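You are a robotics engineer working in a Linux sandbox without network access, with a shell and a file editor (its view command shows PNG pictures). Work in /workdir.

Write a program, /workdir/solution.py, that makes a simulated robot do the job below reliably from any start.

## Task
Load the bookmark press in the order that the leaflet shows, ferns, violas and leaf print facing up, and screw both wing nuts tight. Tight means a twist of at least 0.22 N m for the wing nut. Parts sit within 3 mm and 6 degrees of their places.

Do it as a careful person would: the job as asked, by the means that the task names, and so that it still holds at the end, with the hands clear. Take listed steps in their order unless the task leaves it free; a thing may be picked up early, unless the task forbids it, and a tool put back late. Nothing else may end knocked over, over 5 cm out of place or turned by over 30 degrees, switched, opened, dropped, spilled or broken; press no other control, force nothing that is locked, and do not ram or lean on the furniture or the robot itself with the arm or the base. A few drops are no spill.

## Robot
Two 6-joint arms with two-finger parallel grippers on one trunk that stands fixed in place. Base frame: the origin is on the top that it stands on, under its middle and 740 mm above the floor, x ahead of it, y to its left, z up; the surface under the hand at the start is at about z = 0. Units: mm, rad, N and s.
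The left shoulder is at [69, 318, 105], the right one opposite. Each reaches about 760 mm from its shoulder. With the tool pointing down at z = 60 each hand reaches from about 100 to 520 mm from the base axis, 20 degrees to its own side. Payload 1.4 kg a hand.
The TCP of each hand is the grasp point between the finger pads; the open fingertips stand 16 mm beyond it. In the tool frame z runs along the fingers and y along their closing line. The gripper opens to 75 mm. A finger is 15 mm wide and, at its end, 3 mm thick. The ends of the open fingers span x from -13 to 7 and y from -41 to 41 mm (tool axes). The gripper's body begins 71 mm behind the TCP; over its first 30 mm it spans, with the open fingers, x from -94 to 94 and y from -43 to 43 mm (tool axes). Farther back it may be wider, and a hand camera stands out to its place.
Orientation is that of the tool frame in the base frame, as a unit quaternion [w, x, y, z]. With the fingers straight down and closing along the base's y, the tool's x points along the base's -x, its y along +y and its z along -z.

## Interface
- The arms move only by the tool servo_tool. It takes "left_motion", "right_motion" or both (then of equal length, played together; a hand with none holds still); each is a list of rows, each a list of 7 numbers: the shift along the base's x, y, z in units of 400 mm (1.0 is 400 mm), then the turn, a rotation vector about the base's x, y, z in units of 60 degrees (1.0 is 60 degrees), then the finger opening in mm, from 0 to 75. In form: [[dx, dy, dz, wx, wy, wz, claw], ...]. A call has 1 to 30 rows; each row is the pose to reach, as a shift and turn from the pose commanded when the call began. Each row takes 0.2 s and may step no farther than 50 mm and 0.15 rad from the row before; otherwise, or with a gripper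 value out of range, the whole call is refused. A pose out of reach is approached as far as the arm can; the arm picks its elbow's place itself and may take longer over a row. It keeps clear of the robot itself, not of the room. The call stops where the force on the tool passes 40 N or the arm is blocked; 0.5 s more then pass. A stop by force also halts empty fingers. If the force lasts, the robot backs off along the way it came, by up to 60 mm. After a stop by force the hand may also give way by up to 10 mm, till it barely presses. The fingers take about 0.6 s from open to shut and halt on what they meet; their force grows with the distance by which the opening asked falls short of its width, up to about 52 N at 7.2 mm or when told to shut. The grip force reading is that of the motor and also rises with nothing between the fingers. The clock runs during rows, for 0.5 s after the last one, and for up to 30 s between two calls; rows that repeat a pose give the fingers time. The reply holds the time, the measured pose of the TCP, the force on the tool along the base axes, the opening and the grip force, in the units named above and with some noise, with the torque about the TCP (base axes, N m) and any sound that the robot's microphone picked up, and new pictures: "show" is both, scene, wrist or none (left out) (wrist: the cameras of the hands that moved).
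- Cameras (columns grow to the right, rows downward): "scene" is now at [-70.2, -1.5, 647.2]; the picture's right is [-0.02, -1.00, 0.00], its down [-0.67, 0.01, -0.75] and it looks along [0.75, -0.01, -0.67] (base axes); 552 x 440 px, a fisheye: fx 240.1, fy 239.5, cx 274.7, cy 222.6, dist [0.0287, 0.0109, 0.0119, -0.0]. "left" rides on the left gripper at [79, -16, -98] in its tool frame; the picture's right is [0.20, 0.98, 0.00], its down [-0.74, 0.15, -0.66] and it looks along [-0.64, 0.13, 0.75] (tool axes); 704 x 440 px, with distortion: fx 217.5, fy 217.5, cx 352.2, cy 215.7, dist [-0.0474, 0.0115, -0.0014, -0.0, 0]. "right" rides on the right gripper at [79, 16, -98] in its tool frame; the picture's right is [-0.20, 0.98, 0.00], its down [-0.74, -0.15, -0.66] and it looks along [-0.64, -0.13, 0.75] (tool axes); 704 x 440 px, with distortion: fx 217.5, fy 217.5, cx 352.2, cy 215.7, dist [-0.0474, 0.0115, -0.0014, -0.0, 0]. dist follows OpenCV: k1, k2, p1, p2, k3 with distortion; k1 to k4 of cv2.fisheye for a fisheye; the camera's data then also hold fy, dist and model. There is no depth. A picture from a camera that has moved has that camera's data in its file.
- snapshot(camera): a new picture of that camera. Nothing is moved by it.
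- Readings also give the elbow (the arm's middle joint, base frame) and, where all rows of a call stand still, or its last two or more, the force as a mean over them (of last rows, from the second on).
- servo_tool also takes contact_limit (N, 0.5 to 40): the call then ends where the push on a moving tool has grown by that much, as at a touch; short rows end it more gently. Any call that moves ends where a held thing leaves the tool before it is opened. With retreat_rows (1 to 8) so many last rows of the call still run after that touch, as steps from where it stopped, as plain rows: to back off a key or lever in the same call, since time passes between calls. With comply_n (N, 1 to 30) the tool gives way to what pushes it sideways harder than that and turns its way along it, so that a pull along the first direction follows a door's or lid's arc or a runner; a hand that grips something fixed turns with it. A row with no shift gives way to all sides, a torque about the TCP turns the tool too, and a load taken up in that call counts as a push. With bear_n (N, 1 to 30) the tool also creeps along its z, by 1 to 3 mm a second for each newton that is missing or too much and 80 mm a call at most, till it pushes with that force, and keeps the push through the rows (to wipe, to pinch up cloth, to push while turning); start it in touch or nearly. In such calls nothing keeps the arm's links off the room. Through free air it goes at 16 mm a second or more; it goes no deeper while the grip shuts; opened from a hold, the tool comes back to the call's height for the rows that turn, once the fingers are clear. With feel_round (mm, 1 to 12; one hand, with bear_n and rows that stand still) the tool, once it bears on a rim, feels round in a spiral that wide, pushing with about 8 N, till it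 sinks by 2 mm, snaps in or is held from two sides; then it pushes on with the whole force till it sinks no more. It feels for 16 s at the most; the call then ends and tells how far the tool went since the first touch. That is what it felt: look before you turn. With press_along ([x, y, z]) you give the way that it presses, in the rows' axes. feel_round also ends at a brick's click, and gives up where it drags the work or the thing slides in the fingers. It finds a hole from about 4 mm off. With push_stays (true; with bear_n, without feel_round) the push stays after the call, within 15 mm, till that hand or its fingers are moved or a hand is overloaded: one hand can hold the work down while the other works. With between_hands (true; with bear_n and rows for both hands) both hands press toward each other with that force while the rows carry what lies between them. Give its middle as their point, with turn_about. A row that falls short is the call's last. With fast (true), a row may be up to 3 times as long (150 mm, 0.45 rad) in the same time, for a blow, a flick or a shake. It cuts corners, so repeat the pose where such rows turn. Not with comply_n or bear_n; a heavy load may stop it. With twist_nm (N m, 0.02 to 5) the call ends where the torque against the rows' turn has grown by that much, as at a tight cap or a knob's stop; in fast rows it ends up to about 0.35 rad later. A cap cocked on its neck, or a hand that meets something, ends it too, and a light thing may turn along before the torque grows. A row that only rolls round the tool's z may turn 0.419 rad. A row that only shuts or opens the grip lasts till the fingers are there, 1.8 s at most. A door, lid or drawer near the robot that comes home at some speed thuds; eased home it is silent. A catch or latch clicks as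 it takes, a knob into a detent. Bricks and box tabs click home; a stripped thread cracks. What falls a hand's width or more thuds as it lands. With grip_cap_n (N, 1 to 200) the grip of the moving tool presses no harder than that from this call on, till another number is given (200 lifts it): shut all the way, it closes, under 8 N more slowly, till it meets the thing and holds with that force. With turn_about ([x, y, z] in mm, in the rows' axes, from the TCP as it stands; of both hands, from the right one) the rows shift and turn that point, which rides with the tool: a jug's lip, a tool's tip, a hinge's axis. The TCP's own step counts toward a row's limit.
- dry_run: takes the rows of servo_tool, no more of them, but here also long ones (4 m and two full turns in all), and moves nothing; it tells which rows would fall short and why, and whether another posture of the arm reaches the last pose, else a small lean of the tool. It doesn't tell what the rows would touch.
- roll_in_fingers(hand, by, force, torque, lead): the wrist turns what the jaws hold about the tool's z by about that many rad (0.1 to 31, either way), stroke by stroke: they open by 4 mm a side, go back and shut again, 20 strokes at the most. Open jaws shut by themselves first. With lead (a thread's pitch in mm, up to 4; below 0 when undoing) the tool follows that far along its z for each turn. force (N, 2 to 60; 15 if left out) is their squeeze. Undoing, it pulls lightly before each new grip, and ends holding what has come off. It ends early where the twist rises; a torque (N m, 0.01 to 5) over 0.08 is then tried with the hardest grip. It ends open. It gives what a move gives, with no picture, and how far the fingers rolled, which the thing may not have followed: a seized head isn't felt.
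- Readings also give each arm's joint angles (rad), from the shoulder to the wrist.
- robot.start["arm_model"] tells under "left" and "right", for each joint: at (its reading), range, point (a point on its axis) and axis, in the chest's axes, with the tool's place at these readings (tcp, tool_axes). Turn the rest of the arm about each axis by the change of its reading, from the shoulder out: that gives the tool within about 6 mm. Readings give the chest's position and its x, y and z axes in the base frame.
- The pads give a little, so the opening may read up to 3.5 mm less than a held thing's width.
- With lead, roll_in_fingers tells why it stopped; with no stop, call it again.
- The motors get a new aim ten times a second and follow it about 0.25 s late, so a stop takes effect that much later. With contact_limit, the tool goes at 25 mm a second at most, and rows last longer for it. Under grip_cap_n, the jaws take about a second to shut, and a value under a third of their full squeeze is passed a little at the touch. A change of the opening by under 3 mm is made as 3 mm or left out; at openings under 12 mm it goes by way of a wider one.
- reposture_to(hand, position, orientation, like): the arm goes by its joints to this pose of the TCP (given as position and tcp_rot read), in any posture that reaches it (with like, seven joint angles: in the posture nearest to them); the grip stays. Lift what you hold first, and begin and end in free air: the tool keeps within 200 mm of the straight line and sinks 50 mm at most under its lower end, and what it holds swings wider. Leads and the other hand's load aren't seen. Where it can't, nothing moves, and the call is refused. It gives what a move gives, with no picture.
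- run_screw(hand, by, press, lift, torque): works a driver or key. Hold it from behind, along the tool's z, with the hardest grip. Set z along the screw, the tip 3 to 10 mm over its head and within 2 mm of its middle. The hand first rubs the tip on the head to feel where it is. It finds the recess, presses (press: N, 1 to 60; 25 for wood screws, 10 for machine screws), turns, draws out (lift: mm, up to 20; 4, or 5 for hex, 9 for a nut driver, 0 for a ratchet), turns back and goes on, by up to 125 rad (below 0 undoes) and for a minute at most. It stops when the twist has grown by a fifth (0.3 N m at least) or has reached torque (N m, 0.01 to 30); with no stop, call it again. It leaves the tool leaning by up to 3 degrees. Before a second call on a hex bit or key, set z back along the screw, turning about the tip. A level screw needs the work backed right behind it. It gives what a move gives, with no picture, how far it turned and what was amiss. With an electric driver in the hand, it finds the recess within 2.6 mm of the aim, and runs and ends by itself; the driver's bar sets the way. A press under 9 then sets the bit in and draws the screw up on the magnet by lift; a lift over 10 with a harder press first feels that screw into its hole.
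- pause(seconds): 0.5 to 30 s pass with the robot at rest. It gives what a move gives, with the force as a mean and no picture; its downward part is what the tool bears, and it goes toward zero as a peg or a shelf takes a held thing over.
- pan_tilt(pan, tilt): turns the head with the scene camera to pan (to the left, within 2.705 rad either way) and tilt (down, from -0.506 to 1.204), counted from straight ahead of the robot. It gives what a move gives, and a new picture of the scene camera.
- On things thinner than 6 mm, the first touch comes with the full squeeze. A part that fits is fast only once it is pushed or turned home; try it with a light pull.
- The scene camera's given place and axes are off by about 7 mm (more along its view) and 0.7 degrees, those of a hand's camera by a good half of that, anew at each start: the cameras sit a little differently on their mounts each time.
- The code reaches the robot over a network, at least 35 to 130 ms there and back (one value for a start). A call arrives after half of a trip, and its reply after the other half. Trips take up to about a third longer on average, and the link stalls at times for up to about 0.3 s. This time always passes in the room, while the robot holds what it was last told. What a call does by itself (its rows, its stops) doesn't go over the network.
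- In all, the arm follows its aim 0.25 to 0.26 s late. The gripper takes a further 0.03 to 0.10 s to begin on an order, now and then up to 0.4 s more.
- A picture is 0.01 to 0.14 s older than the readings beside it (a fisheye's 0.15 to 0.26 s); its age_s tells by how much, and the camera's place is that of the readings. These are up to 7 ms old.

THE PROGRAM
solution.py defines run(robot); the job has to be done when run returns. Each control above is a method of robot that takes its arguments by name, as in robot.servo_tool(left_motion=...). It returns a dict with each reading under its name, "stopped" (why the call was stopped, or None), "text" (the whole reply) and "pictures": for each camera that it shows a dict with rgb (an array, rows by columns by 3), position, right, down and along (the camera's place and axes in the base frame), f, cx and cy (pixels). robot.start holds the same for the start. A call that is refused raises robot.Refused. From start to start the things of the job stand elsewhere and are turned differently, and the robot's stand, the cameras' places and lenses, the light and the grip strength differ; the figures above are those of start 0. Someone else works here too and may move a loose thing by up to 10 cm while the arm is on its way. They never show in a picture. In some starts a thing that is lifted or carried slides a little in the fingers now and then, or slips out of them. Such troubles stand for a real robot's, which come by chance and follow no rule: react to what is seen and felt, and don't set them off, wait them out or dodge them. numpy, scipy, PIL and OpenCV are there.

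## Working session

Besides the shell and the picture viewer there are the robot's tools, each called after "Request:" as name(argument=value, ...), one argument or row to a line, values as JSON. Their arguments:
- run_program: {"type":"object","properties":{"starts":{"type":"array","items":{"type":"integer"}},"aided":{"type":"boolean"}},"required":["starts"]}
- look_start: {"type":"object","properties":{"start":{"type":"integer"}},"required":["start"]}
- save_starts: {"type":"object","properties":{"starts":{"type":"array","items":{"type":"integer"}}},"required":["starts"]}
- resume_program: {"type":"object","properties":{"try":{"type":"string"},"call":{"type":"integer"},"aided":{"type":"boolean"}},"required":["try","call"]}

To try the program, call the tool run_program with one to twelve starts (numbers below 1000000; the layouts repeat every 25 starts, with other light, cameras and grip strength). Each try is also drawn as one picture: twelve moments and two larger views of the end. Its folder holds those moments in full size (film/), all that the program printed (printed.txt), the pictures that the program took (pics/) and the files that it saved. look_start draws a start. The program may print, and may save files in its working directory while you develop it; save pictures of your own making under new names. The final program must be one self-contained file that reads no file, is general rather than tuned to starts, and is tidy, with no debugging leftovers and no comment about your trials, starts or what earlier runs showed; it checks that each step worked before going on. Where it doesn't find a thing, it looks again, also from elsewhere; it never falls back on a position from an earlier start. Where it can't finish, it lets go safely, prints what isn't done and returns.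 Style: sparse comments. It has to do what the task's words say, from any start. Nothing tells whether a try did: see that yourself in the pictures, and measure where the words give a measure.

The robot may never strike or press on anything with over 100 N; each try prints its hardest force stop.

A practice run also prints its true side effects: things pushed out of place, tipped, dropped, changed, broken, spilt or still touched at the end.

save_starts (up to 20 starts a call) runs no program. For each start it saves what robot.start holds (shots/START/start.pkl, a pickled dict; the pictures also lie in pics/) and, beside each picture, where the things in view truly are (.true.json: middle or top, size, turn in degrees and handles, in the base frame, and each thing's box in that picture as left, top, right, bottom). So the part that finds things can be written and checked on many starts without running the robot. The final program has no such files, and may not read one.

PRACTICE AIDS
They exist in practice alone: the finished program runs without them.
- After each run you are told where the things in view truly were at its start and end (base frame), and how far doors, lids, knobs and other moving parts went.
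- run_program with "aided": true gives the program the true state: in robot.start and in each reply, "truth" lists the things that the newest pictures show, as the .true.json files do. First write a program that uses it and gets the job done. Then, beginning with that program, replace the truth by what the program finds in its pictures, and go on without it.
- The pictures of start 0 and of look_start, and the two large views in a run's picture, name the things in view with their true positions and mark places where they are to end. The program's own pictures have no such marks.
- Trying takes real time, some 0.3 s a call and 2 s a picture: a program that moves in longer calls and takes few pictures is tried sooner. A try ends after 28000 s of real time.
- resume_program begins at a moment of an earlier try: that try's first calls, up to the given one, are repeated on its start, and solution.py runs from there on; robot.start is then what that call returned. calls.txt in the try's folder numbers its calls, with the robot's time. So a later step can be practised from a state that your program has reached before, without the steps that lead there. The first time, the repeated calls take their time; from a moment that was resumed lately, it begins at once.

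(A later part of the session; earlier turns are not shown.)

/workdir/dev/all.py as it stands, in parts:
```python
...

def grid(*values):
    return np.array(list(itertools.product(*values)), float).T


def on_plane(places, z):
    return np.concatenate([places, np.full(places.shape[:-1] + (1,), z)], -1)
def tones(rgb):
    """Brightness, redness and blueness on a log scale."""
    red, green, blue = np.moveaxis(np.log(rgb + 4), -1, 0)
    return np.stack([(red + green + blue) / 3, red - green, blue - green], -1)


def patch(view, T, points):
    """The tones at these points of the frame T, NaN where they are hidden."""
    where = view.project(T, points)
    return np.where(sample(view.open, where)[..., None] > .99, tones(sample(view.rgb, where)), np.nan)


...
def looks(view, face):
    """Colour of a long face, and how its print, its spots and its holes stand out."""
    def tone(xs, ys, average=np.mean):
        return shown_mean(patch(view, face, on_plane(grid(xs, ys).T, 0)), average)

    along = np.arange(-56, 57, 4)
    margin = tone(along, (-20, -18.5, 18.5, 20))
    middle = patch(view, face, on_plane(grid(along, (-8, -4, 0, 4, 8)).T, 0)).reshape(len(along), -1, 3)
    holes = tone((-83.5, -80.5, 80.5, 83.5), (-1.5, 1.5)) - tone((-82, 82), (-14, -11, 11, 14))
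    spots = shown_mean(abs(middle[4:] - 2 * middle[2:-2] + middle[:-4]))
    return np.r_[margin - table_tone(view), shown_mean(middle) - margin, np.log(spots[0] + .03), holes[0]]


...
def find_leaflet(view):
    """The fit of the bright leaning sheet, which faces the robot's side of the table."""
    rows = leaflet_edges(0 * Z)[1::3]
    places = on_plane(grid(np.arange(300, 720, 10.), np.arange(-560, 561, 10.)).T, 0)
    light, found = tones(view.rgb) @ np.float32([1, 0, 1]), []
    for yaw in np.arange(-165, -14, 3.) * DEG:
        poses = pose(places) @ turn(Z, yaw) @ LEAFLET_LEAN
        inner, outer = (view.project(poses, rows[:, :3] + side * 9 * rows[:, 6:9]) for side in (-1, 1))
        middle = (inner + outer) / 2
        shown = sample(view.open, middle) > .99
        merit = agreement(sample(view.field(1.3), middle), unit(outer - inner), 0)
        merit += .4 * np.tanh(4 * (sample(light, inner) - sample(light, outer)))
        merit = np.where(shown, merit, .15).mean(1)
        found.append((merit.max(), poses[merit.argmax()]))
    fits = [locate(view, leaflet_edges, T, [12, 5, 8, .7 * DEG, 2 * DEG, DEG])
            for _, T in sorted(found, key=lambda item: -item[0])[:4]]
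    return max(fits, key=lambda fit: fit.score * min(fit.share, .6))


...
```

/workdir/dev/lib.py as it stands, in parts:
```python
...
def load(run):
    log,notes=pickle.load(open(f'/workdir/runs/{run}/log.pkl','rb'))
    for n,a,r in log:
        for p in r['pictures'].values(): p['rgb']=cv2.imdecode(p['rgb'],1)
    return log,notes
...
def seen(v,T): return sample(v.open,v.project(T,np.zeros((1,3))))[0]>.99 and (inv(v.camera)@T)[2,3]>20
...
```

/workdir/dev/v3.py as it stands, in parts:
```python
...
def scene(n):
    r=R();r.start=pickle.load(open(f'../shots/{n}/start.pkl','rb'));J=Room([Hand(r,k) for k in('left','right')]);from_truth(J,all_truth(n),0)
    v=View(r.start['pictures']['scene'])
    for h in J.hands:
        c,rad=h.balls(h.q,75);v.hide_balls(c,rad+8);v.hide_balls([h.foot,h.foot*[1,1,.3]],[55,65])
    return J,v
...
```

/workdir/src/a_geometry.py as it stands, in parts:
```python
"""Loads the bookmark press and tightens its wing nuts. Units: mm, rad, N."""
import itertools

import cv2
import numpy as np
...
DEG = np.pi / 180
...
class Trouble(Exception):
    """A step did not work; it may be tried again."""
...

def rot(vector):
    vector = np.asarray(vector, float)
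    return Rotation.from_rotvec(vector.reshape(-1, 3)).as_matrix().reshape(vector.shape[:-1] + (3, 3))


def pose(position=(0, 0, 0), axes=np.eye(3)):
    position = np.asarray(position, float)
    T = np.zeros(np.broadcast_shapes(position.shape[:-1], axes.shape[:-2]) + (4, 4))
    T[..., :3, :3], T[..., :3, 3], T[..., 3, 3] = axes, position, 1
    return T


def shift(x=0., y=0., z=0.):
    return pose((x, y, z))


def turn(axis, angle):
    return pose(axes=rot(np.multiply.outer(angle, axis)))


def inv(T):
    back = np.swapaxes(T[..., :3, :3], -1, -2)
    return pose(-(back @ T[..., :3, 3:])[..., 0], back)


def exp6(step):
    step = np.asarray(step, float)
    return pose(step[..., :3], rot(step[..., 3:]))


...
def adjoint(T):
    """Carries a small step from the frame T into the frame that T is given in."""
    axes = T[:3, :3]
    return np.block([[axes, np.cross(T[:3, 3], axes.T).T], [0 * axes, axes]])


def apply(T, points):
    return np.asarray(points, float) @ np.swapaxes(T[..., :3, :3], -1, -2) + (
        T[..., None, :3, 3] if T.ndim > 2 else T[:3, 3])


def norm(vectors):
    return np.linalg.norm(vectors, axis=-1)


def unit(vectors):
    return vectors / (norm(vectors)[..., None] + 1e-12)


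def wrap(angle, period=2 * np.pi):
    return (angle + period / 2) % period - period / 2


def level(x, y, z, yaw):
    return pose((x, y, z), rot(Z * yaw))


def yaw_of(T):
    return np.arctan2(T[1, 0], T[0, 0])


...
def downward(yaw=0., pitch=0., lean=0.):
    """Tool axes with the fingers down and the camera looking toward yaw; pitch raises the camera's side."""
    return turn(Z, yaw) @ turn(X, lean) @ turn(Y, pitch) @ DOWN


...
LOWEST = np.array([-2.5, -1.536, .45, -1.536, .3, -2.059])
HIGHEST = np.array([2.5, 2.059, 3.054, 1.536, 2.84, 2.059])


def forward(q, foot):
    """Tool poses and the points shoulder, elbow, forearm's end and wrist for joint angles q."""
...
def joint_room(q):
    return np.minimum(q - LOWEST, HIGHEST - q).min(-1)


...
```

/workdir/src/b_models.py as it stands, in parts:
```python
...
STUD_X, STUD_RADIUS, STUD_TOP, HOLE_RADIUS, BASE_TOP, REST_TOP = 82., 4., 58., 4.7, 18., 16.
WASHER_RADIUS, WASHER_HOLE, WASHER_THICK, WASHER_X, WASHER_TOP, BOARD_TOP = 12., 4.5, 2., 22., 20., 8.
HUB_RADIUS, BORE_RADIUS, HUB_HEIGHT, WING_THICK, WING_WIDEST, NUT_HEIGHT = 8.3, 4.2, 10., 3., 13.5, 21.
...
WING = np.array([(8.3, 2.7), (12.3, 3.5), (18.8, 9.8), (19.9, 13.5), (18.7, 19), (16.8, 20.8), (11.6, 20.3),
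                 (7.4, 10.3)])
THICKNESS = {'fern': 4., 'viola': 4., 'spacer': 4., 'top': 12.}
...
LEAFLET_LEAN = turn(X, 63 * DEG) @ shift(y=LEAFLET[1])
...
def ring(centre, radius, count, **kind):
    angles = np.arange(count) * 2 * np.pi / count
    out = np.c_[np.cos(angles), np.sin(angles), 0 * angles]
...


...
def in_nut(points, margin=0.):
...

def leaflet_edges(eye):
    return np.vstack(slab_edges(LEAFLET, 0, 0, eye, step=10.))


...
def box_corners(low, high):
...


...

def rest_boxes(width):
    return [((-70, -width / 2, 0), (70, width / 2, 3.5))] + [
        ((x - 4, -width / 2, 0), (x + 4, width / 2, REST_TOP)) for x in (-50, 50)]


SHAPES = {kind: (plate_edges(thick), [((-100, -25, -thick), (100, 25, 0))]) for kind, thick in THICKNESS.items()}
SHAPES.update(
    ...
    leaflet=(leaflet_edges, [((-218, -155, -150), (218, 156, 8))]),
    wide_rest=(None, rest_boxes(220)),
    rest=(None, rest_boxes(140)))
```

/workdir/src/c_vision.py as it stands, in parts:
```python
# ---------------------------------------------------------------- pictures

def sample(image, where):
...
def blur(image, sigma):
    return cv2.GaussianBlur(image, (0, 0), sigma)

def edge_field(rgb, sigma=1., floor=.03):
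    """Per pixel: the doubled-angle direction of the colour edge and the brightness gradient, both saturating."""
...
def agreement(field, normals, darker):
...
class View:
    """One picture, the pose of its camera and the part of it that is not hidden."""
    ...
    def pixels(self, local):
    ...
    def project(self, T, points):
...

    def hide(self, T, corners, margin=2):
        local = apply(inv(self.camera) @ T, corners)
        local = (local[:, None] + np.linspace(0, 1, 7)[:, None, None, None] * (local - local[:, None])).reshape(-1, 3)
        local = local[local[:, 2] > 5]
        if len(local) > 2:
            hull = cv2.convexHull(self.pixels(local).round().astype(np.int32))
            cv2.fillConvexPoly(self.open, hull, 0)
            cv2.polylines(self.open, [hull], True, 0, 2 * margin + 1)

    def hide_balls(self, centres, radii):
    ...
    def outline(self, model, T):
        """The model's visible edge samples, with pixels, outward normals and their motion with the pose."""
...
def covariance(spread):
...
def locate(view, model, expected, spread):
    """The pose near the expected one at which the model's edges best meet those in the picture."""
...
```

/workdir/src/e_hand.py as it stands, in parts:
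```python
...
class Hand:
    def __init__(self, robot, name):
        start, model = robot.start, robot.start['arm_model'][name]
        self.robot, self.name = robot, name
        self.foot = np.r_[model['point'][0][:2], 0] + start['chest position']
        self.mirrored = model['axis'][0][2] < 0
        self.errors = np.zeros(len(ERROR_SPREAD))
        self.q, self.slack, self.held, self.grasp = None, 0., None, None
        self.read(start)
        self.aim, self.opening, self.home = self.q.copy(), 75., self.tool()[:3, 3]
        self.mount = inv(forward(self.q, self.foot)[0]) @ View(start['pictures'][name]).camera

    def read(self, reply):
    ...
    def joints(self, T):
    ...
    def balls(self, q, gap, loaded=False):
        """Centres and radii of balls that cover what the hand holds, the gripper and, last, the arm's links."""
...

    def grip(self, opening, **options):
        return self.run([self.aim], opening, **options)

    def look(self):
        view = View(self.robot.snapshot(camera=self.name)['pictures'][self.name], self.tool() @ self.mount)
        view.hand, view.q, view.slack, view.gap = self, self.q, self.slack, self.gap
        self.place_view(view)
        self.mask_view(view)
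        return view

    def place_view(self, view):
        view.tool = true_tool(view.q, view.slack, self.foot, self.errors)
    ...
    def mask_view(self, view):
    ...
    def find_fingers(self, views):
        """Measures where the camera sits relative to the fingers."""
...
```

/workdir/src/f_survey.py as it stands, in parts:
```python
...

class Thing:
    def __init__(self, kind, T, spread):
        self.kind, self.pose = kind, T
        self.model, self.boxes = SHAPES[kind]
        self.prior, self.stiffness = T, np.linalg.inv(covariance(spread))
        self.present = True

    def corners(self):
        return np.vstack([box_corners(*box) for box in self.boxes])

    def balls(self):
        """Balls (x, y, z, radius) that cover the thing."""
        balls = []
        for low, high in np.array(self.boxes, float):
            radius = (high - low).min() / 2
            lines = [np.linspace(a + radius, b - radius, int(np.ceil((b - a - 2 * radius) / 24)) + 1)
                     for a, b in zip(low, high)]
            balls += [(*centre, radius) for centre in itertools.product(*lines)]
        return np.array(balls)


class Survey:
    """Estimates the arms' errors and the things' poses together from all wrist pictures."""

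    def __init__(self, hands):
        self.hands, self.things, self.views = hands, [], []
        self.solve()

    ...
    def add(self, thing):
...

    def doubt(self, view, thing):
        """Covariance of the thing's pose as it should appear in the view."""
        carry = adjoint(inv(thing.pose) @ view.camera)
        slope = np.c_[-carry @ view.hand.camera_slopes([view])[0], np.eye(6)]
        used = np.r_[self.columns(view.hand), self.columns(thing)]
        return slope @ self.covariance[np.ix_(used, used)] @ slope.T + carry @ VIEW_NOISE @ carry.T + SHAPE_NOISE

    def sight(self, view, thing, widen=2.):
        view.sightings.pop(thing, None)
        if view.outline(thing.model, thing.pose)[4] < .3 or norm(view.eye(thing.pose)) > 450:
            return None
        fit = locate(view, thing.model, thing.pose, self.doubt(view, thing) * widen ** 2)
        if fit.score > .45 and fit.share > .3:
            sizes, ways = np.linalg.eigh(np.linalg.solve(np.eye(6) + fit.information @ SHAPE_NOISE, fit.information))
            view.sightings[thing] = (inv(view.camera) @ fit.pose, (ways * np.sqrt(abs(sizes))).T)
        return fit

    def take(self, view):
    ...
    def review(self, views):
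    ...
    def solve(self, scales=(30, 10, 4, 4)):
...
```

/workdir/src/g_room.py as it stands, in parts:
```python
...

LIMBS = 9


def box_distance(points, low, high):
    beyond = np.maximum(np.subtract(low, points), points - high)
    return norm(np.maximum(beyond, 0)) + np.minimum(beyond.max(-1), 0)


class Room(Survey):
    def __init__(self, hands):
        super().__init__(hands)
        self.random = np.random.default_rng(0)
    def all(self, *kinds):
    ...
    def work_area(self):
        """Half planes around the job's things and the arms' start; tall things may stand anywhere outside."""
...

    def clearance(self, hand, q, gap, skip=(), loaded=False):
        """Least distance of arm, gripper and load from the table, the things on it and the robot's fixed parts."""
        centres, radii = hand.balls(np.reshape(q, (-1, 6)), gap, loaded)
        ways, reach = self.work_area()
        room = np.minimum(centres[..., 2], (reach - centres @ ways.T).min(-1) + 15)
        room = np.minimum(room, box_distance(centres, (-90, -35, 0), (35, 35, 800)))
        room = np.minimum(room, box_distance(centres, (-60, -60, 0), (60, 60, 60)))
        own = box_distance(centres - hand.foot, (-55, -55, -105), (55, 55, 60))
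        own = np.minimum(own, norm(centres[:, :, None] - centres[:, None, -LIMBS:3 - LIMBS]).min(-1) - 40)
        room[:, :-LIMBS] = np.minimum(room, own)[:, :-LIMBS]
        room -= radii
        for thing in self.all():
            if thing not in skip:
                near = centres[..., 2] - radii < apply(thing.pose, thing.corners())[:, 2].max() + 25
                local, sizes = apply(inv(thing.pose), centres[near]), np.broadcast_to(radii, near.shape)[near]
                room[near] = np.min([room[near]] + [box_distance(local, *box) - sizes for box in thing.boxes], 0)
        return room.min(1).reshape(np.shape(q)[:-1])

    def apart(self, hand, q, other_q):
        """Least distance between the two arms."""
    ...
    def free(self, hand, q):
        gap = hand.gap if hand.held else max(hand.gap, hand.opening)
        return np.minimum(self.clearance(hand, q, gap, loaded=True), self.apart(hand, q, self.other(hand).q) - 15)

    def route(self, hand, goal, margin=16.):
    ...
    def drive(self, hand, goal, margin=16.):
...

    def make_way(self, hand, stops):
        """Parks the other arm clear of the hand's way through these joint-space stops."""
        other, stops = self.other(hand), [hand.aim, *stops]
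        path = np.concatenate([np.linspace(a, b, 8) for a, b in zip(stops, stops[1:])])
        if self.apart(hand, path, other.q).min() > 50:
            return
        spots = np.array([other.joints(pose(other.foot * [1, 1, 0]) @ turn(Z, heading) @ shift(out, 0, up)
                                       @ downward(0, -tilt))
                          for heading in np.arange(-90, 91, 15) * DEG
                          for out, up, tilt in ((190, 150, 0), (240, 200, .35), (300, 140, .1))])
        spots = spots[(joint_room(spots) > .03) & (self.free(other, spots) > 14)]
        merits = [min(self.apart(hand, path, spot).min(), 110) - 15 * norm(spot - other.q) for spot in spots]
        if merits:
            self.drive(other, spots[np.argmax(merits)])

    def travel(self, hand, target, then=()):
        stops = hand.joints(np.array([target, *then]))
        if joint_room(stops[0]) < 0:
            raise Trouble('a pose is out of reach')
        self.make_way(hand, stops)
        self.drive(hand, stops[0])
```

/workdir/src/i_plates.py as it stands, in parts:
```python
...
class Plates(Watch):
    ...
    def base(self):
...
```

```bash
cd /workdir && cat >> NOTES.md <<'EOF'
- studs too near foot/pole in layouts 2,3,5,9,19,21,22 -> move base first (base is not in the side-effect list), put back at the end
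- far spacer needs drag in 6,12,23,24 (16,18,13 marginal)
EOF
cat > src/d_search.py <<'EOF'
# ---------------------------------------------------------------- finding things anywhere in a picture

CELL = 3.
TABLE = np.stack(np.meshgrid(np.arange(-60, 790, CELL), np.arange(-840, 840, CELL), indexing='ij'), -1)

# Mean and spread of what looks() measures on each kind of face.
LOOKS = {
    'fern': ((.4, -.22, .05, -.5, -.2, -.33, -1.7, -.8), (.35, .05, .1, .13, .05, .09, .5, .6)),
    'viola': ((.5, -.08, .36, -.28, .13, .2, -1., -.8), (.35, .06, .09, .1, .04, .06, .55, .6)),
    'spacer': ((0, .1, -.1, 0, 0, -.01, -2.9, -.8), (.35, .05, .06, .08, .02, .03, .5, .5)),
    'top': ((.17, .04, -.08, -.3, .05, -.05, -.3, -.9), (.35, .05, .06, .09, .03, .03, .35, .55)),
    'base': ((-.5, .16, -.03, .13, .02, -.03, -2.7, .4), (.35, .05, .07, .1, .03, .03, .45, .35)),
    'board': ((-.4, .03, -.01, -.03, -.01, .02, -1.1, 0), (.35, .04, .06, .12, .03, .04, .6, .12))}


def on_plane(places, z):
    return np.concatenate([places, np.full(places.shape[:-1] + (1,), z)], -1)


def tones(rgb):
    """Brightness, redness and blueness on a log scale."""
    red, green, blue = np.moveaxis(np.log(rgb + 4), -1, 0)
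    return np.stack([(red + green + blue) / 3, red - green, blue - green], -1)


def patch(view, T, points):
    """The tones at these points of the frame T, NaN where they are hidden."""
    where = view.project(T, points)
    return np.where(sample(view.open, where)[..., None] > .99, tones(sample(view.rgb, where)), np.nan)


def shown_mean(values):
    values = values.reshape(-1, 3)
    shown = values[np.isfinite(values[:, 0])]
    return shown.mean(0) if len(shown) > .3 * len(values) else np.full(3, np.nan)


def table_tone(view):
    if view.table is None:
        places = on_plane(TABLE[25:220:4, ::4].reshape(-1, 2), 0)
        values = patch(view, np.eye(4), places[view.covers(places, .8)])
        view.table = np.nanmedian(values, 0) if np.isfinite(values).any() else np.zeros(3)
    return view.table


def looks(view, face):
    """Colour of a long face, and how its print, its spots and its holes stand out."""
    def tone(xs, ys):
        return patch(view, face, on_plane(grid(xs, ys).T, 0)).reshape(len(xs), len(ys), 3)

    along = np.arange(-56, 57, 4)
    margin, middle = shown_mean(tone(along, (-20, -18.5, 18.5, 20))), tone(along, (-8, -4, 0, 4, 8))
    holes = shown_mean(tone((-83.5, -80.5, 80.5, 83.5), (-1.5, 1.5))) - shown_mean(tone((-82, 82), (-14, -11, 11, 14)))
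    spots = shown_mean(abs(middle[4:] - 2 * middle[2:-2] + middle[:-4]))
    return np.r_[margin - table_tone(view), shown_mean(middle) - margin, np.log(spots[0] + .03), holes[0]]


def oddness(view, face):
    """For each kind, how unlike it the face looks; None where too little of it shows."""
    values = looks(view, face)
    if np.isfinite(values[:6]).all():
        return {kind: np.nanmean(np.log1p(((values - mean) / spread) ** 2)) for kind, (mean, spread) in LOOKS.items()}


def resembles(view, face, kind):
    odd = oddness(view, face)
    return odd is None or odd[kind] < min(odd.values()) + .3


def moved(image, offset):
    return np.roll(image, tuple(-np.round(offset / CELL).astype(int)), (0, 1))


def smear(image, way, reach):
    steps = np.linspace(-reach, reach, int(reach / 4) + 1)
    return sum(moved(image, way * step) for step in steps) / len(steps)


def rectangles(view, z, count=30):
    """Level frames at this height where edges form a plate's outline, the clearest first."""
    where = view.project(np.eye(4), on_plane(TABLE, z))
    fine = norm(np.gradient(where, axis=0))[..., None] > 2.2
    field = edge_field(np.where(fine, sample(blur(view.raw, 1.3), where), sample(view.raw, where)), .8, .02)
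    shown = cv2.erode(view.covers(on_plane(TABLE, z)).astype(np.float32), np.ones((5, 5)))
    best, yaws = np.zeros(shown.shape), np.zeros(shown.shape)
    for yaw in np.arange(0, 180, 3.6) * DEG:
        along, across = rot(yaw * Z)[:2, :2].T
        edge = blur(field[..., :2] @ np.float32([np.cos(2 * yaw), -np.sin(2 * yaw)]), .7)
        long = smear(.15 * (1 - shown) - edge * shown, along, 93).clip(0) ** .5
        short = smear(.15 * (1 - shown) + edge * shown, across, 18).clip(0) ** .5
        ends = sum(np.maximum(moved(short, along * side * 95), moved(short, along * side * 101)) for side in (1, -1))
        for half, weight in ((19, .85), (25, 1), (30, .85)):
            merit = moved(long, across * half) * moved(long, -across * half) * ends * weight
            yaws[merit > best], best = yaw, np.maximum(best, merit)
    best *= shown
    peaks = np.argwhere((best >= cv2.dilate(best, np.ones((7, 7)))) & (best > .1))
    return [level(*TABLE[i, j], z, yaws[i, j]) for i, j in peaks[np.argsort(-best[tuple(peaks.T)])[:count]]]


def long_things(view, sought):
    """Merit, sought thing and pose for everything in the view that looks like one of these long things."""
    found, eye = [], view.camera[:3, 3]
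    for frame in rectangles(view, np.mean([thing.face()[2, 3] for thing in sought])):
        rough = oddness(view, frame)
        for thing in sought:
            if rough is None or rough[thing.print] > min(rough.values()) + .6:
                continue
            place = eye + (frame[:3, 3] - eye) * (thing.face()[2, 3] - eye[2]) / (frame[2, 3] - eye[2])
            fit = locate(view, thing.model, level(*place[:2], thing.pose[2, 3], yaw_of(frame)), thing.spread)
            odd = oddness(view, fit.pose @ shift(z=thing.top))
            if odd and odd[thing.print] < min(odd.values()) + .05:
                found.append((fit.score * min(1, fit.share + .15) - .25 * odd[thing.print], thing, fit.pose))
    return found


def find_leaflet(view):
    """The fit of the bright leaning sheet, which faces the robot's side of the table."""
    rows = leaflet_edges(0 * Z)[1::3]
    places = on_plane(grid(np.arange(300, 720, 10.), np.arange(-560, 561, 10.)).T, 0)
    light, found = tones(view.rgb) @ np.float32([1, 0, 1]), []
    for yaw in np.arange(-165, -14, 3.) * DEG:
        poses = pose(places) @ turn(Z, yaw) @ LEAFLET_LEAN
        inner, outer = (view.project(poses, rows[:, :3] + side * 9 * rows[:, 6:9]) for side in (-1, 1))
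        middle = (inner + outer) / 2
        merit = agreement(sample(view.field(1.3), middle), unit(outer - inner), 0)
        merit += .4 * np.tanh(4 * (sample(light, inner) - sample(light, outer)))
        merit = np.where(sample(view.open, middle) > .99, merit, .15).mean(1)
        found.append((merit.max(), poses[merit.argmax()]))
    fits = [locate(view, leaflet_edges, T, [12, 5, 8, .7 * DEG, 2 * DEG, DEG])
            for _, T in sorted(found, key=lambda item: -item[0])[:4]]
    return max(fits, key=lambda fit: fit.score * min(fit.share, .6))


def metal(view, kind):
    """Per pixel, how much the colour is that of brass (nuts) or steel (washers) rather than of wood."""
    if kind not in view.fields:
        tone = tones(view.rgb) - table_tone(view)
        if kind == 'nut':
            view.fields[kind] = np.clip((-tone[..., 2] - .2) / .3, 0, 1) * (tone[..., 1] > -.12)
        else:
            view.fields[kind] = (tone[..., 2] - tone[..., 1]) / .4
    return view.fields[kind].astype(np.float32)


def evidence(views, kind, poses, points):
    """The metal's colour at these points of each pose, averaged over the views that show them."""
    total, count = 0, .3
    for view in views:
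        where = view.project(poses, points)
        weight = (sample(view.open, where) > .99) * view.covers(poses[:, :3, 3], hidden=True)[:, None]
        total, count = total + weight * sample(metal(view, kind), where), count + weight
    return total / count


def brass_spots(views, places):
    """How much each place looks like a blob of brass of a nut's size."""
    core = np.vstack([ring(0 * Z, 5, 4), ring(0 * Z, 10, 8)])[:, :3]
    values = evidence(views, 'nut', pose(places), np.vstack([core, ring(0 * Z, 30, 10)[:, :3]]))
    return values[:, :len(core)].mean(1) - values[:, len(core):].mean(1)


def nut_pose(views, place, random):
    """Merit and pose of the nut near this place whose body is covered best by brass in all views."""
    body = grid(np.arange(-19, 20, 2), np.arange(-7, 8, 3.5), np.arange(1, 21, 3)).T
    body = body[in_nut(body, -.5) & ~in_nut(body, -2.5)][::2]
    count = 3000
    lying = random.random(count) < .75
    poses = (pose(place + random.normal(size=(count, 3)) * [4, 4, 2]) @ turn(Z, random.uniform(0, 2 * np.pi, count))
             @ turn(X, lying * np.pi / 2) @ shift(z=-9))
    for scale in (1, .7, .5, .35, .25, .15, 0):
        sunk = np.maximum(-apply(poses, body)[..., 2].min(1), 0)
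        merit = evidence(views, 'nut', poses, body).mean(1) - .02 * sunk
        best = poses[np.argsort(-merit)[:int(8 + 60 * scale)]]
        steps = random.normal(size=(700, 6)) * scale * np.r_[[2.] * 3, [.2] * 3]
        poses = np.concatenate([best, np.resize(best, (700, 4, 4)) @ shift(z=9) @ exp6(steps) @ shift(z=-9)])
    return merit.max(), best[0]


def washer_merit(views, poses):
    """How much greyer than its surroundings a washer's face is at each pose, on its worse half."""
    points = np.vstack([ring(0 * Z, radius, 10)[:, :3] for radius in (8.5, 16)])
    values = evidence(views, 'washer', poses, points)
    return np.sort(values[:, :10] - values[:, 10:], 1)[:, :6].mean(1)


EOF
python3 - <<'EOF'
def sub(f,a,b):
    s=open(f).read();assert a in s,(f,a);open(f,'w').write(s.replace(a,b))
sub('src/a_geometry.py','''def rot(vector):''','''def grid(*values):
    return np.array(list(itertools.product(*values)), float).T


def rot(vector):''')
sub('src/a_geometry.py','''    return pose((x, y, z))
''','''    return pose(np.stack(np.broadcast_arrays(x, y, z), -1))
''')
sub('src/a_geometry.py','''    return pose((x, y, z), rot(Z * yaw))''','''    return shift(x, y, z) @ turn(Z, yaw)''')
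sub('src/a_geometry.py','''    return np.arctan2(T[1, 0], T[0, 0])''','''    return np.arctan2(T[..., 1, 0], T[..., 0, 0])''')
sub('src/a_geometry.py','''HIGHEST = np.array([2.5, 2.059, 3.054, 1.536, 2.84, 2.059])
''','''HIGHEST = np.array([2.5, 2.059, 3.054, 1.536, 2.84, 2.059])
STIFFNESS = np.array([80, 80, 80, 10, 10, 10]) * 1000.
''')
sub('src/c_vision.py','''    def hide(self, T, corners, margin=2):''','''    def covers(self, points, share=1., hidden=False):
        """Which points are near enough to be made out and, unless hidden ones count, in plain sight."""
        local = apply(inv(self.camera), points)
        near = (local[..., 2] > 20) & (norm(local) < share * self.reach)
        return near if hidden else near & (sample(self.open, self.pixels(local)) > .99)

    def hide(self, T, corners, margin=2):''')
sub('src/e_hand.py','''    def grip(self, opening, **options):''','''    def pressing(self, T, force):
        """Joint targets at which the soft joints hold the tool at T while it pushes straight down with this force."""
        q = self.joints(T)
        heights = forward(q[..., None, :] + 1e-4 * np.vstack([np.zeros(6), np.eye(6)]), self.foot)[0][..., 2, 3]
        return q - force * (heights[..., 1:] - heights[..., :1]) / 1e-4 / STIFFNESS

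    def grip(self, opening, **options):''')
sub('src/e_hand.py','''        self.q, self.slack, self.held, self.grasp = None, 0., None, None
''','''        self.q, self.slack, self.held, self.grasp, self.calibrated = None, 0., None, None, False
''')
sub('src/e_hand.py','''        view.hand, view.q, view.slack, view.gap = self, self.q, self.slack, self.gap
        self.place_view(view)
        self.mask_view(view)
        return view
''','''        view.hand, view.q, view.slack, view.gap = self, self.q, self.slack, self.gap
        self.place_view(view)
        self.mask_view(view)
        self.last_view = view
        return view
''')
s=open('src/f_survey.py').read()
a,b=s.index('class Thing:'),s.index('    def corners(self):')
s=s[:a]+'''class Thing:
    """A thing as long as it lies still; once it has moved, a new one takes over."""

    def __init__(self, kind, T, spread):
        self.kind, self.print = kind, kind if kind in LOOKS else None
        self.model, self.boxes = SHAPES[kind]
        self.top = {'base': BASE_TOP, 'board': BOARD_TOP}.get(kind, 0.)
        self.expect(T, spread)

    def expect(self, T, spread):
        self.pose, self.prior, self.spread, self.present = T, T, spread, True
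        self.stiffness = np.linalg.inv(covariance(spread))
        return self

    def at(self, T, spread):
        return copy.copy(self).expect(T, spread)

    def face(self):
        return self.pose @ shift(z=self.top)

    def middle(self):
        return apply(self.pose, self.corners().mean(0))

    def distance(self, points):
        return np.min([box_distance(apply(inv(self.pose), points), *box) for box in self.boxes], 0)

'''+s[b:]
s=s.replace('''        if fit.score > .45 and fit.share > .3:
''','''        if thing.print and not resembles(view, fit.pose @ shift(z=thing.top), thing.print):
            fit.score = 0.
        if fit.score > (.45 if thing.print else .36) and fit.share > .3:
''')
s=s.replace('''    def doubt(self, view, thing):''','''    def renew(self, thing, T, spread):
        thing.present = False
        return self.add(thing.at(T, spread))

    def doubt(self, view, thing):''')
s=s.replace('''

class Thing:''','''

def box_distance(points, low, high):
    beyond = np.maximum(np.subtract(low, points), points - high)
    return norm(np.maximum(beyond, 0)) + np.minimum(beyond.max(-1), 0)


class Thing:''')
open('src/f_survey.py','w').write(s)
sub('src/g_room.py','''

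def box_distance(points, low, high):
    beyond = np.maximum(np.subtract(low, points), points - high)
    return norm(np.maximum(beyond, 0)) + np.minimum(beyond.max(-1), 0)
''','')
sub('src/a_geometry.py','import itertools\n','import copy\nimport itertools\n')
sub('src/g_room.py','''    def clearance(self, hand, q, gap, skip=(), loaded=False):''','''    def clearance(self, hand, q, gap, skip=(), loaded=False, floor=0.):''')
sub('src/g_room.py','''        centres, radii = hand.balls(np.reshape(q, (-1, 6)), gap, loaded)
        ways, reach = self.work_area()
        room = np.minimum(centres[..., 2], (reach''','''        if not np.size(q):
            return np.zeros(np.shape(q)[:-1])
        centres, radii = hand.balls(np.reshape(q, (-1, 6)), gap, loaded)
        ways, reach = self.work_area()
        room = np.minimum(centres[..., 2] - floor, (reach''')
sub('src/g_room.py','''                local, sizes = apply(inv(thing.pose), centres[near]), np.broadcast_to(radii, near.shape)[near]
                room[near] = np.min([room[near]] + [box_distance(local, *box) - sizes for box in thing.boxes], 0)
''','''                sizes = np.broadcast_to(radii, near.shape)[near]
                room[near] = np.minimum(room[near], thing.distance(centres[near]) - sizes)
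''')
sub('src/g_room.py','''        return np.minimum(self.clearance(hand, q, gap, loaded=True), self.apart(hand, q, self.other(hand).q) - 15)
''','''        room = np.minimum(self.clearance(hand, q, gap, loaded=True, floor=CRUISE),
                          self.apart(hand, q, self.other(hand).q) - 15)
        return room if hand.calibrated else room - 15
''')
sub('src/g_room.py','LIMBS = 9\n','LIMBS, CRUISE = 9, 32.\n')
s=open('src/g_room.py').read()
a,b=s.index('    def make_way'),s.index('    def travel')
s=s[:a]+'''    def parking(self, hand):
        heading, (out, up, tilt) = np.arange(-90, 91, 15)[:, None] * DEG, np.transpose(PARKED)
        spots = hand.joints(level(*hand.foot[:2], 0, heading) @ shift(out, 0, up) @ downward(0, -tilt)).reshape(-1, 6)
        spots = spots[joint_room(spots) > .03]
        return spots[self.free(hand, spots) > 14]

    def make_way(self, hand, stops):
        """Parks the other arm clear of the hand's way through these joint-space stops."""
        other, stops = self.other(hand), [hand.aim, *stops]
        path = np.concatenate([np.linspace(a, b, 8) for a, b in zip(stops, stops[1:])])
        if self.apart(hand, path, other.q).min() < 50:
            spots = self.parking(other)
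            merits = [min(self.apart(hand, path, spot).min(), 110) - 15 * norm(spot - other.q) for spot in spots]
            if merits:
                self.drive(other, spots[np.argmax(merits)])

'''+s[b:]
s=s.replace('LIMBS, CRUISE = 9, 32.\n','LIMBS, CRUISE = 9, 32.\nPARKED = ((190, 150, 0), (240, 200, .35), (300, 140, .1))\n')
open('src/g_room.py','w').write(s)
EOF
cat > src/h_watch.py <<'EOF'
# ---------------------------------------------------------------- looking

def spread_of(aside, up, roll, pitch, yaw):
    return np.r_[aside, aside, up, np.array([roll, pitch, yaw]) * DEG]


def standing(aside, yaw):
    return spread_of(aside, .3, .2, .2, yaw)


def posture(q):
    return np.stack([q[..., 0], q[..., 1:4].sum(-1), q[..., 4], q[..., 5]], -1)


class Watch(Room):
    def look(self, hand):
        view = hand.look()
        view.hide_balls(*self.shade(self.other(hand), self.other(hand).q))
        if hand.held:
            view.held = self.follow_grasp(hand, view)
            for box in hand.held.boxes:
                view.hide(view.tool @ hand.grasp, box_corners(*box))
        return self.take(view)

    @staticmethod
    def follow_grasp(hand, view):
        """Measures how the held thing lies in the fingers; it may have slid or pivoted between the pads."""
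        carry = adjoint(inv(hand.grasp))
        fits = [locate(view, hand.held.model, view.tool @ hand.grasp, carry @ covariance(spread) @ carry.T)
                for spread in ([1.5, 1, 1.5, 3 * DEG, 3 * DEG, 2 * DEG], [6, 1, 5, 4 * DEG, 10 * DEG, 3 * DEG])]
        fit = fits[int(fits[1].score > fits[0].score + .06)]
        if fit.score > (.45 if hand.held.print else .36):
            hand.grasp = inv(view.tool) @ fit.pose
        return fit

    @staticmethod
    def shade(hand, q):
        """Balls that cover all that the arm may hide."""
        centres, radii = hand.balls(q, 75, True)
        return np.vstack([centres, hand.foot, hand.foot * [1, 1, .3]]), np.r_[radii + 8, 55, 65]

    @staticmethod
    def in_sight(hand, tools, points, reach=330):
        """Which of the points the camera would see from each tool pose, with the fingers as in the last picture."""
        local = apply(inv(tools @ hand.mount), points)
        shown = sample(hand.last_view.open, hand.last_view.pixels(local)) > .99
        return shown & (local[..., 2] > 40) & (norm(local) < reach)

    def vantages(self, hand, centre, above=0., wide=1., count=500):
        """Random clear poses from which the camera looks toward the centre."""
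        yaw, pitch, lean, ahead, aside, height = self.random.uniform(
            (-np.pi, -.4, -.4, -50 * wide, -70 * wide, 85), (np.pi, .4, .4, 50, 70 * wide, 135), (count, 6)).T
        tools = level(*centre[:2], above, yaw) @ shift(ahead, aside, height) @ downward(0, pitch, lean)
        q = hand.joints(tools)
        good = np.flatnonzero(joint_room(q) > .06)[:80]
        good = good[self.clearance(hand, q[good], 75, loaded=True) > (22 if hand.calibrated else 36)]
        return tools[good], q[good]

    def tour(self, hand, things, count):
        """Looks at the things from postures as different as can be, to learn the arm's errors."""
        hand.look()
        views, marks = [], np.concatenate([apply(t.pose, [(x, 0, 0) for x in (-90, 0, 90)]) for t in things])
        tools, q = map(np.concatenate, zip(*[self.vantages(hand, t.middle(), 10.) for t in things]))
        shown, worth = self.in_sight(hand, tools, marks), np.ones(len(marks))
        novelty = np.full(len(q), 1.2)
        for _ in range(min(count, len(q))):
            k = np.argmax((shown @ worth) ** .5 * novelty - .1 * norm(q - hand.aim))
            novelty = np.minimum(novelty, norm((posture(q) - posture(q[k])) * [1.5, 2, 2, .6]))
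            with suppress(Trouble):
                self.travel(hand, tools[k])
                worth[shown[k]] *= .6
                views.append(hand.look())
                views[-1].others = self.shade(self.other(hand), self.other(hand).q)
        if len(views) < 3:
            return
        hand.find_fingers(views)
        for view in views:
            view.hide_balls(*view.others)
            self.take(view)
        self.review(views)
        self.review(views)
        hand.calibrated = sum(bool(view.sightings) for view in views) > 2

    def calibrate(self, hand):
        things = sorted(self.all(*LOOKS), key=lambda thing: norm(thing.middle() - hand.foot))
        things = things[:1] + [thing for thing in things[1:] if norm(thing.middle() - hand.foot) < 560]
        for _ in range(2):
            if not hand.calibrated:
                self.tour(hand, things, 8)
        if not hand.calibrated:
            raise Trouble(f'the {hand.name} camera does not find the parts')

    def view_of(self, place, above=0., hand=None, radius=25., unlike=()):
        """A close picture of the place, from another side than these views."""
        marks = place + radius * np.vstack([0 * Z, ring(0 * Z, 1, 8)[:, :3]])
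        hands = [hand] if hand else sorted(self.hands, key=lambda h: norm(place - h.foot) + 200 * (not h.calibrated))
        for hand, wide in itertools.product(hands, (1, 3)):
            tools, q = self.vantages(hand, place, above, wide)
            if not len(q):
                continue
            self.calibrate(hand)
            rays = (tools @ hand.mount)[:, :3, 3] - place
            merit = self.in_sight(hand, tools, marks, 480).mean(1) * 4 - norm(rays) / 100 - .15 * norm(q - hand.aim)
            for view in unlike:
                merit += 2 * np.minimum(norm(unit(rays) - unit(view.camera[:3, 3] - place)), .7)
            for k in np.argsort(-merit)[:3]:
                with suppress(Trouble):
                    self.travel(hand, tools[k])
                    return self.look(hand)
        raise Trouble('no arm can look there')


EOF
cat > src/i_find.py <<'EOF'
# ---------------------------------------------------------------- finding the things

LONG_THINGS = {'base': 1, 'board': 1, 'fern': 1, 'viola': 1, 'spacer': 2, 'top': 1}
PLACES = on_plane(grid(np.arange(40, 720, 20.), np.arange(-760, 761, 20.)).T, 8.)


def unplaced(kind):
    if kind not in THICKNESS:
        return Thing(kind, np.eye(4), standing(10, 4))
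    if kind == 'top':
        return Thing(kind, shift(z=22.), spread_of(10, 6, 12, 4, 4))
    return Thing(kind, shift(z=REST_TOP + THICKNESS[kind]), spread_of(10, 1.5, 1, .5, 4))


class Finder(Watch):
    def __init__(self, robot):
        super().__init__([Hand(robot, name) for name in ('left', 'right')])
        self.robot, self.overviews = robot, []

    def overview(self, pan=0.):
        self.robot.pan_tilt(pan=pan, tilt=1.)
        view = View(self.robot.snapshot(camera='scene')['pictures']['scene'])
        for hand in self.hands:
            view.hide_balls(*self.shade(hand, hand.q))
        view.hide_balls([(0, 0, z) for z in range(0, 400, 30)], [36] * 14)
        self.overviews.append(view)
        return view

    def blank_out(self, view):
        for leaflet in self.all('leaflet'):
            view.hide(leaflet.pose, box_corners((-222, -152, 0), (222, 160, 0)))

    def uncover(self, hand):
        """Parks the arm where it hides least of what the overviews have hidden so far."""
        places = PLACES[norm(PLACES - hand.foot) < 600][::3]
        around = places[:, None] + ring(0 * Z, 70, 6)[:, :3]
        worth = .2 ** sum(view.covers(around).all(1) for view in self.overviews)
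        eye = self.overviews[-1].camera[:3, 3]
        spots, rays, losses = self.parking(hand), unit(places - eye), []
        for spot in spots:
            centres, radii = self.shade(hand, spot)
            hidden = (norm(np.cross(rays[:, None], centres - eye)) < radii + 25).any(1)
            losses.append(worth @ hidden + norm(spot - hand.q))
        for k in np.argsort(losses)[:3]:
            with suppress(Trouble):
                return self.drive(hand, spots[k])

    def overlaps(self, thing, others):
        points = apply(thing.pose, thing.balls()[:, :3]) * [1, 1, 0]
        return any((other.distance(points + other.middle() * Z) < 1).mean() > .25 for other in others)

    def explore(self):
        """Finds the leaflet and the long things with the head camera, moving the arms out of its way."""
        sought, found, leaflets = [unplaced(kind) for kind in LONG_THINGS], [], []
        for attempt in range(6):
            view = self.overview((0, 0, .3, -.3, .15, -.15)[attempt])
            if not any(fit.score > .6 and fit.share > .8 for fit in leaflets):
                leaflets.append(find_leaflet(view))
            self.things = []
            self.add(Thing('leaflet', max(leaflets, key=lambda fit: fit.score * fit.share ** .3).pose,
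                           [15, 5, 12, DEG, 2 * DEG, DEG]))
            self.blank_out(view)
            found += long_things(view, sought)
            merits = []
            for merit, thing, T in sorted(found, key=lambda item: -item[0]):
                thing = thing.at(T, thing.spread * [1.2, 1.2, 1, 1, 1, .8])
                if (merit > .2 and len(self.all(thing.kind)) < LONG_THINGS[thing.kind]
                        and not self.overlaps(thing, self.all(*LONG_THINGS))):
                    merits.append(merit)
                    self.add(thing)
            self.solve()
            if attempt and len(merits) == sum(LONG_THINGS.values()) and min(merits) > .42 - .04 * attempt:
                break
            for hand in self.hands:
                self.uncover(hand)

    def add_rests(self):
        """The rests are mostly hidden; they lie under the raised plates and toward the darker side of a lone one."""
        plates = [plate for plate in self.all('fern', 'viola', 'spacer') if plate.pose[2, 3] > 14]
        for plate in plates:
            T, sides = level(*plate.pose[:2, 3], 0, yaw_of(plate.pose)), [0]
            if sum(norm(other.middle() - plate.middle()) < 100 for other in plates) == 1:
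                strip = on_plane(grid(np.arange(-64, 65, 8), np.arange(32, 105, 6)).T, 3.)
                sides.append(min((-1, 1), key=lambda side: self.brightness(apply(T, strip * [1, side, 1]))))
            for side in sides:
                self.add(Thing('rest', T @ shift(y=side * 76.), standing(2, 1)))

    def brightness(self, points):
        points = points[np.min([thing.distance(points + 10 * Z) for thing in self.all(*LOOKS)], 0) > 12]
        values = np.concatenate([patch(view, np.eye(4), points[view.covers(points)])[:, 0] - table_tone(view)[0]
                                 for view in self.overviews + self.views])
        return np.median(values) if len(values) else 0.

    def vacant(self, places, kind):
        """Which places are not taken by a known thing of this kind, by the press's studs or by the leaflet."""
        room = [thing.distance(places) - 8 for thing in self.all(kind, 'leaflet')]
        room += [norm(places - apply(base.pose, (x, 0, 52))) - 25 for base in self.all('base') for x in (-STUD_X, STUD_X)]
        room += [norm((places - hand.foot)[:, :2]) - 60 for hand in self.hands]
        return np.min(room, 0) > 0

    def spot_nut(self, views, near, radius):
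        places = near * [1, 1, 0] + on_plane(grid(*[np.arange(-radius, radius + 1, 5.)] * 2).T, 9.)
        places = places[self.vacant(places, 'nut')]
        for _ in range(3):
            merits = brass_spots(views, places) if len(places) else np.zeros(1)
            if merits.max() < .25:
                return None
            place = places[np.argmax(merits)]
            close = [self.view_of(place)]
            close.append(self.view_of(place, unlike=close))
            nearby = place + grid(*[np.arange(-18, 19, 3.)] * 2, (0, 6, 12, 20)).T
            merit, T = nut_pose(close, nearby[np.argmax(brass_spots(close, nearby))], self.random)
            if merit > .55:
                nut = self.add(self.settled_nut(T))
                for view in close:
                    view.things.append(nut)
                self.review(close)
                return nut
            places = places[norm(places - place) > 30]

    @staticmethod
    def settled_nut(T):
        """The nut near this pose, taken to stand or lie on the table where it nearly does."""
        hub, axis = apply(T, HUB_HEIGHT / 2 * Z), T[:3, 2]
        if axis[2] > .9 and hub[2] < 8:
            return Thing('nut', level(*hub[:2], 0, yaw_of(T)), spread_of(2, .3, .5, .5, 8))
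        if abs(axis[2]) < .3 and hub[2] < 11:
            flat = pose(on_plane(hub[:2], HUB_RADIUS + .1), rot(np.cross(axis, unit(axis * [1, 1, 0]))) @ T[:3, :3])
            doubt = np.diag(np.r_[2, 2, .5, np.array([8, 8, 8]) * DEG] ** 2)
            doubt[3:, 3:] -= np.outer(*[np.cross(Z, flat[:3, 2])] * 2) * (7.4 * DEG) ** 2
            carry = adjoint(shift(z=HUB_HEIGHT / 2) @ pose(axes=flat[:3, :3].T))
            return Thing('nut', flat @ shift(z=-HUB_HEIGHT / 2), carry @ doubt @ carry.T)
        return Thing('nut', T, spread_of(2, 2, 8, 8, 8))

    def spot_washer(self, views, near, radius):
        steps = np.arange(-radius, radius + 1, 2.5)
        places = near * [1, 1, 0] + grid(steps, steps, (WASHER_THICK, 10, WASHER_TOP)).T
        places = places[self.vacant(places, 'washer')]
        for _ in range(3):
            merits = washer_merit(views, pose(places)) if len(places) else np.zeros(1)
            if merits.max() < .15:
                return None
            place = places[np.argmax(merits)]
            close = [self.view_of(place)]
            close.append(self.view_of(place, unlike=close))
            nearby = place * [1, 1, 0] + grid(*[np.arange(-16, 17, 2.)] * 2, np.arange(2, 27, 2.)).T
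            centre = nearby[np.argmax(washer_merit(close, pose(nearby)))]
            washer = self.add(Thing('washer', pose(centre), spread_of(2, 2, 2, 2, .1)))
            for view in close:
                view.things.append(washer)
            self.review(close)
            if all(washer in view.sightings for view in close) and washer_merit(close, washer.pose[None])[0] > .12:
                return washer
            washer.present, places = False, places[norm((places - place)[:, :2]) > 20]

    def spot_long(self, view, lost):
        self.blank_out(view)
        if lost.kind in THICKNESS:
            sought = [lost.at(shift(z=z), spread_of(8, 8, 10, 5, 4)) for z in (14., 40.)]
        else:
            sought = [lost.at(np.eye(4), standing(8, 4))]
        for merit, thing, T in sorted(sum((long_things(view, [one]) for one in sought), []), key=lambda item: -item[0]):
            thing = thing.at(T, thing.spread)
            twins = [other for other in self.all(*LOOKS) if other.print == thing.print]
            if merit > .25 and not self.overlaps(thing, twins):
                self.add(thing)
                with suppress(Trouble):
                    close = [self.view_of(thing.middle(), 30., radius=70.)]
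                    close.append(self.view_of(thing.middle(), 30., radius=70., unlike=close))
                    self.review(close)
                    if all(thing in one.sightings for one in close):
                        return thing
                thing.present = False

    def spot(self, lost, views, near, radius):
        if lost.print:
            return self.spot_long(views[-1], lost)
        return (self.spot_nut if lost.kind == 'nut' else self.spot_washer)(views, near, radius)

    def search(self, lost, near, views=()):
        """Finds a thing that is not where it was: in these views, then looking ever farther around the place."""
        lost.present, seen = False, []
        found = self.spot(lost, views, near, 300 if len(views) > 1 else 130) if views else None
        ways, reach = self.work_area()
        places = PLACES[((PLACES @ ways.T) < reach - 90).all(1)]
        for attempt in range(12):
            if found:
                return found
            with suppress(Trouble):
                if attempt % 4 == 2 and lost.kind != 'washer':
                    for hand in self.hands:
                        self.uncover(hand)
                    found = self.spot(lost, [self.overview()], near, 400)
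                    continue
                fresh = np.min([norm(places - place) for place in seen] + [np.full(len(places), 150)], 0)
                seen.append(places[np.argmax(3 * fresh - norm(places - near))])
                found = self.spot(lost, [self.view_of(seen[-1], 50., radius=90.)], seen[-1], 160)
        if not found:
            raise Trouble(f'a {lost.kind} cannot be found')
        return found

    def confirm(self, view, thing):
        """The thing as this close view shows it; it is searched for if it has gone."""
        near = view.fits.get(thing)
        if thing.print:
            spread = np.maximum(np.sqrt(np.diag(covariance(thing.spread))), spread_of(8, 0, 0, 0, 4))
            wide = locate(view, thing.model, thing.pose, spread)
            if (wide.score > max(.5, near.score + .07 if near else 0) and wide.share > .3
                    and resembles(view, wide.pose @ shift(z=thing.top), thing.print)):
                thing = self.renew(thing, wide.pose, spread)
                view.things = [other for other in view.things if other.present] + [thing]
                view.sightings = {}
                self.review([view])
            if thing in view.sightings and view.astray[thing] < 10:
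                return thing
        elif thing.kind == 'nut':
            if evidence([view], 'nut', thing.pose[None], NUT_BODY).mean() > .45:
                return thing
        elif thing in view.sightings and washer_merit([view], thing.pose[None])[0] > .05:
            return thing
        view.sightings.pop(thing, None)
        return self.search(thing, thing.middle(), [view])


EOF
python3 - <<'EOF'
def sub(f,a,b):
    s=open(f).read();assert a in s,(f,a);open(f,'w').write(s.replace(a,b))
sub('src/d_search.py','''    body = grid(np.arange(-19, 20, 2), np.arange(-7, 8, 3.5), np.arange(1, 21, 3)).T
    body = body[in_nut(body, -.5) & ~in_nut(body, -2.5)][::2]
''','')
sub('src/d_search.py','apply(poses, body)','apply(poses, NUT_BODY)')
sub('src/d_search.py',"'nut', poses, body)","'nut', poses, NUT_BODY)")
sub('src/b_models.py','''def leaflet_edges(eye):''','''NUT_BODY = np.vstack([ring(z * Z, HUB_RADIUS - 1, 8)[:, :3] for z in (1, 5, 9)] + [
    np.insert(.85 * WING + share * (WING.mean(0) - .85 * WING), 1, 0, 1) * [side, 1, 1]
    + side * .15 * (1 - share) * WING.mean(0)[0] * X + .15 * (1 - share) * WING.mean(0)[1] * Z
    for side in (1, -1) for share in (0, .4)])


def leaflet_edges(eye):''')
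s=open('src/b_models.py').read()
a,b=s.index('NUT_BODY = '),s.index('def leaflet_edges')
s=s[:a]+'''NUT_BODY = np.vstack([ring(z * Z, HUB_RADIUS - 1, 8)[:, :3] for z in (1, 5, 9)] + [
    np.insert(WING + inward * (WING.mean(0) - WING), 1, 0, 1) * [side, 1, 1] for side in (1, -1) for inward in (.12, .5)])


'''+s[b:]
a,b=s.index('def rest_boxes'),s.index('SHAPES = ')
s=s[:a]+s[b:]
s=s.replace('''    wide_rest=(None, rest_boxes(220)),
    rest=(None, rest_boxes(140)))''','''    rest=(None, [((-70, -38, 0), (70, 38, 3.5))] + [((x - 4, -38, 0), (x + 4, 38, REST_TOP)) for x in (-50, 50)]))''')
open('src/b_models.py','w').write(s)
sub('src/a_geometry.py','import itertools\n','import itertools\nfrom contextlib import suppress\n')
EOF
mv src/i_plates.py dev/old_plates.py
cat > dev/x_truth.py <<'EOF'


FLAT = np.array([10, 10, .3, .2 * DEG, .2 * DEG, 3 * DEG])
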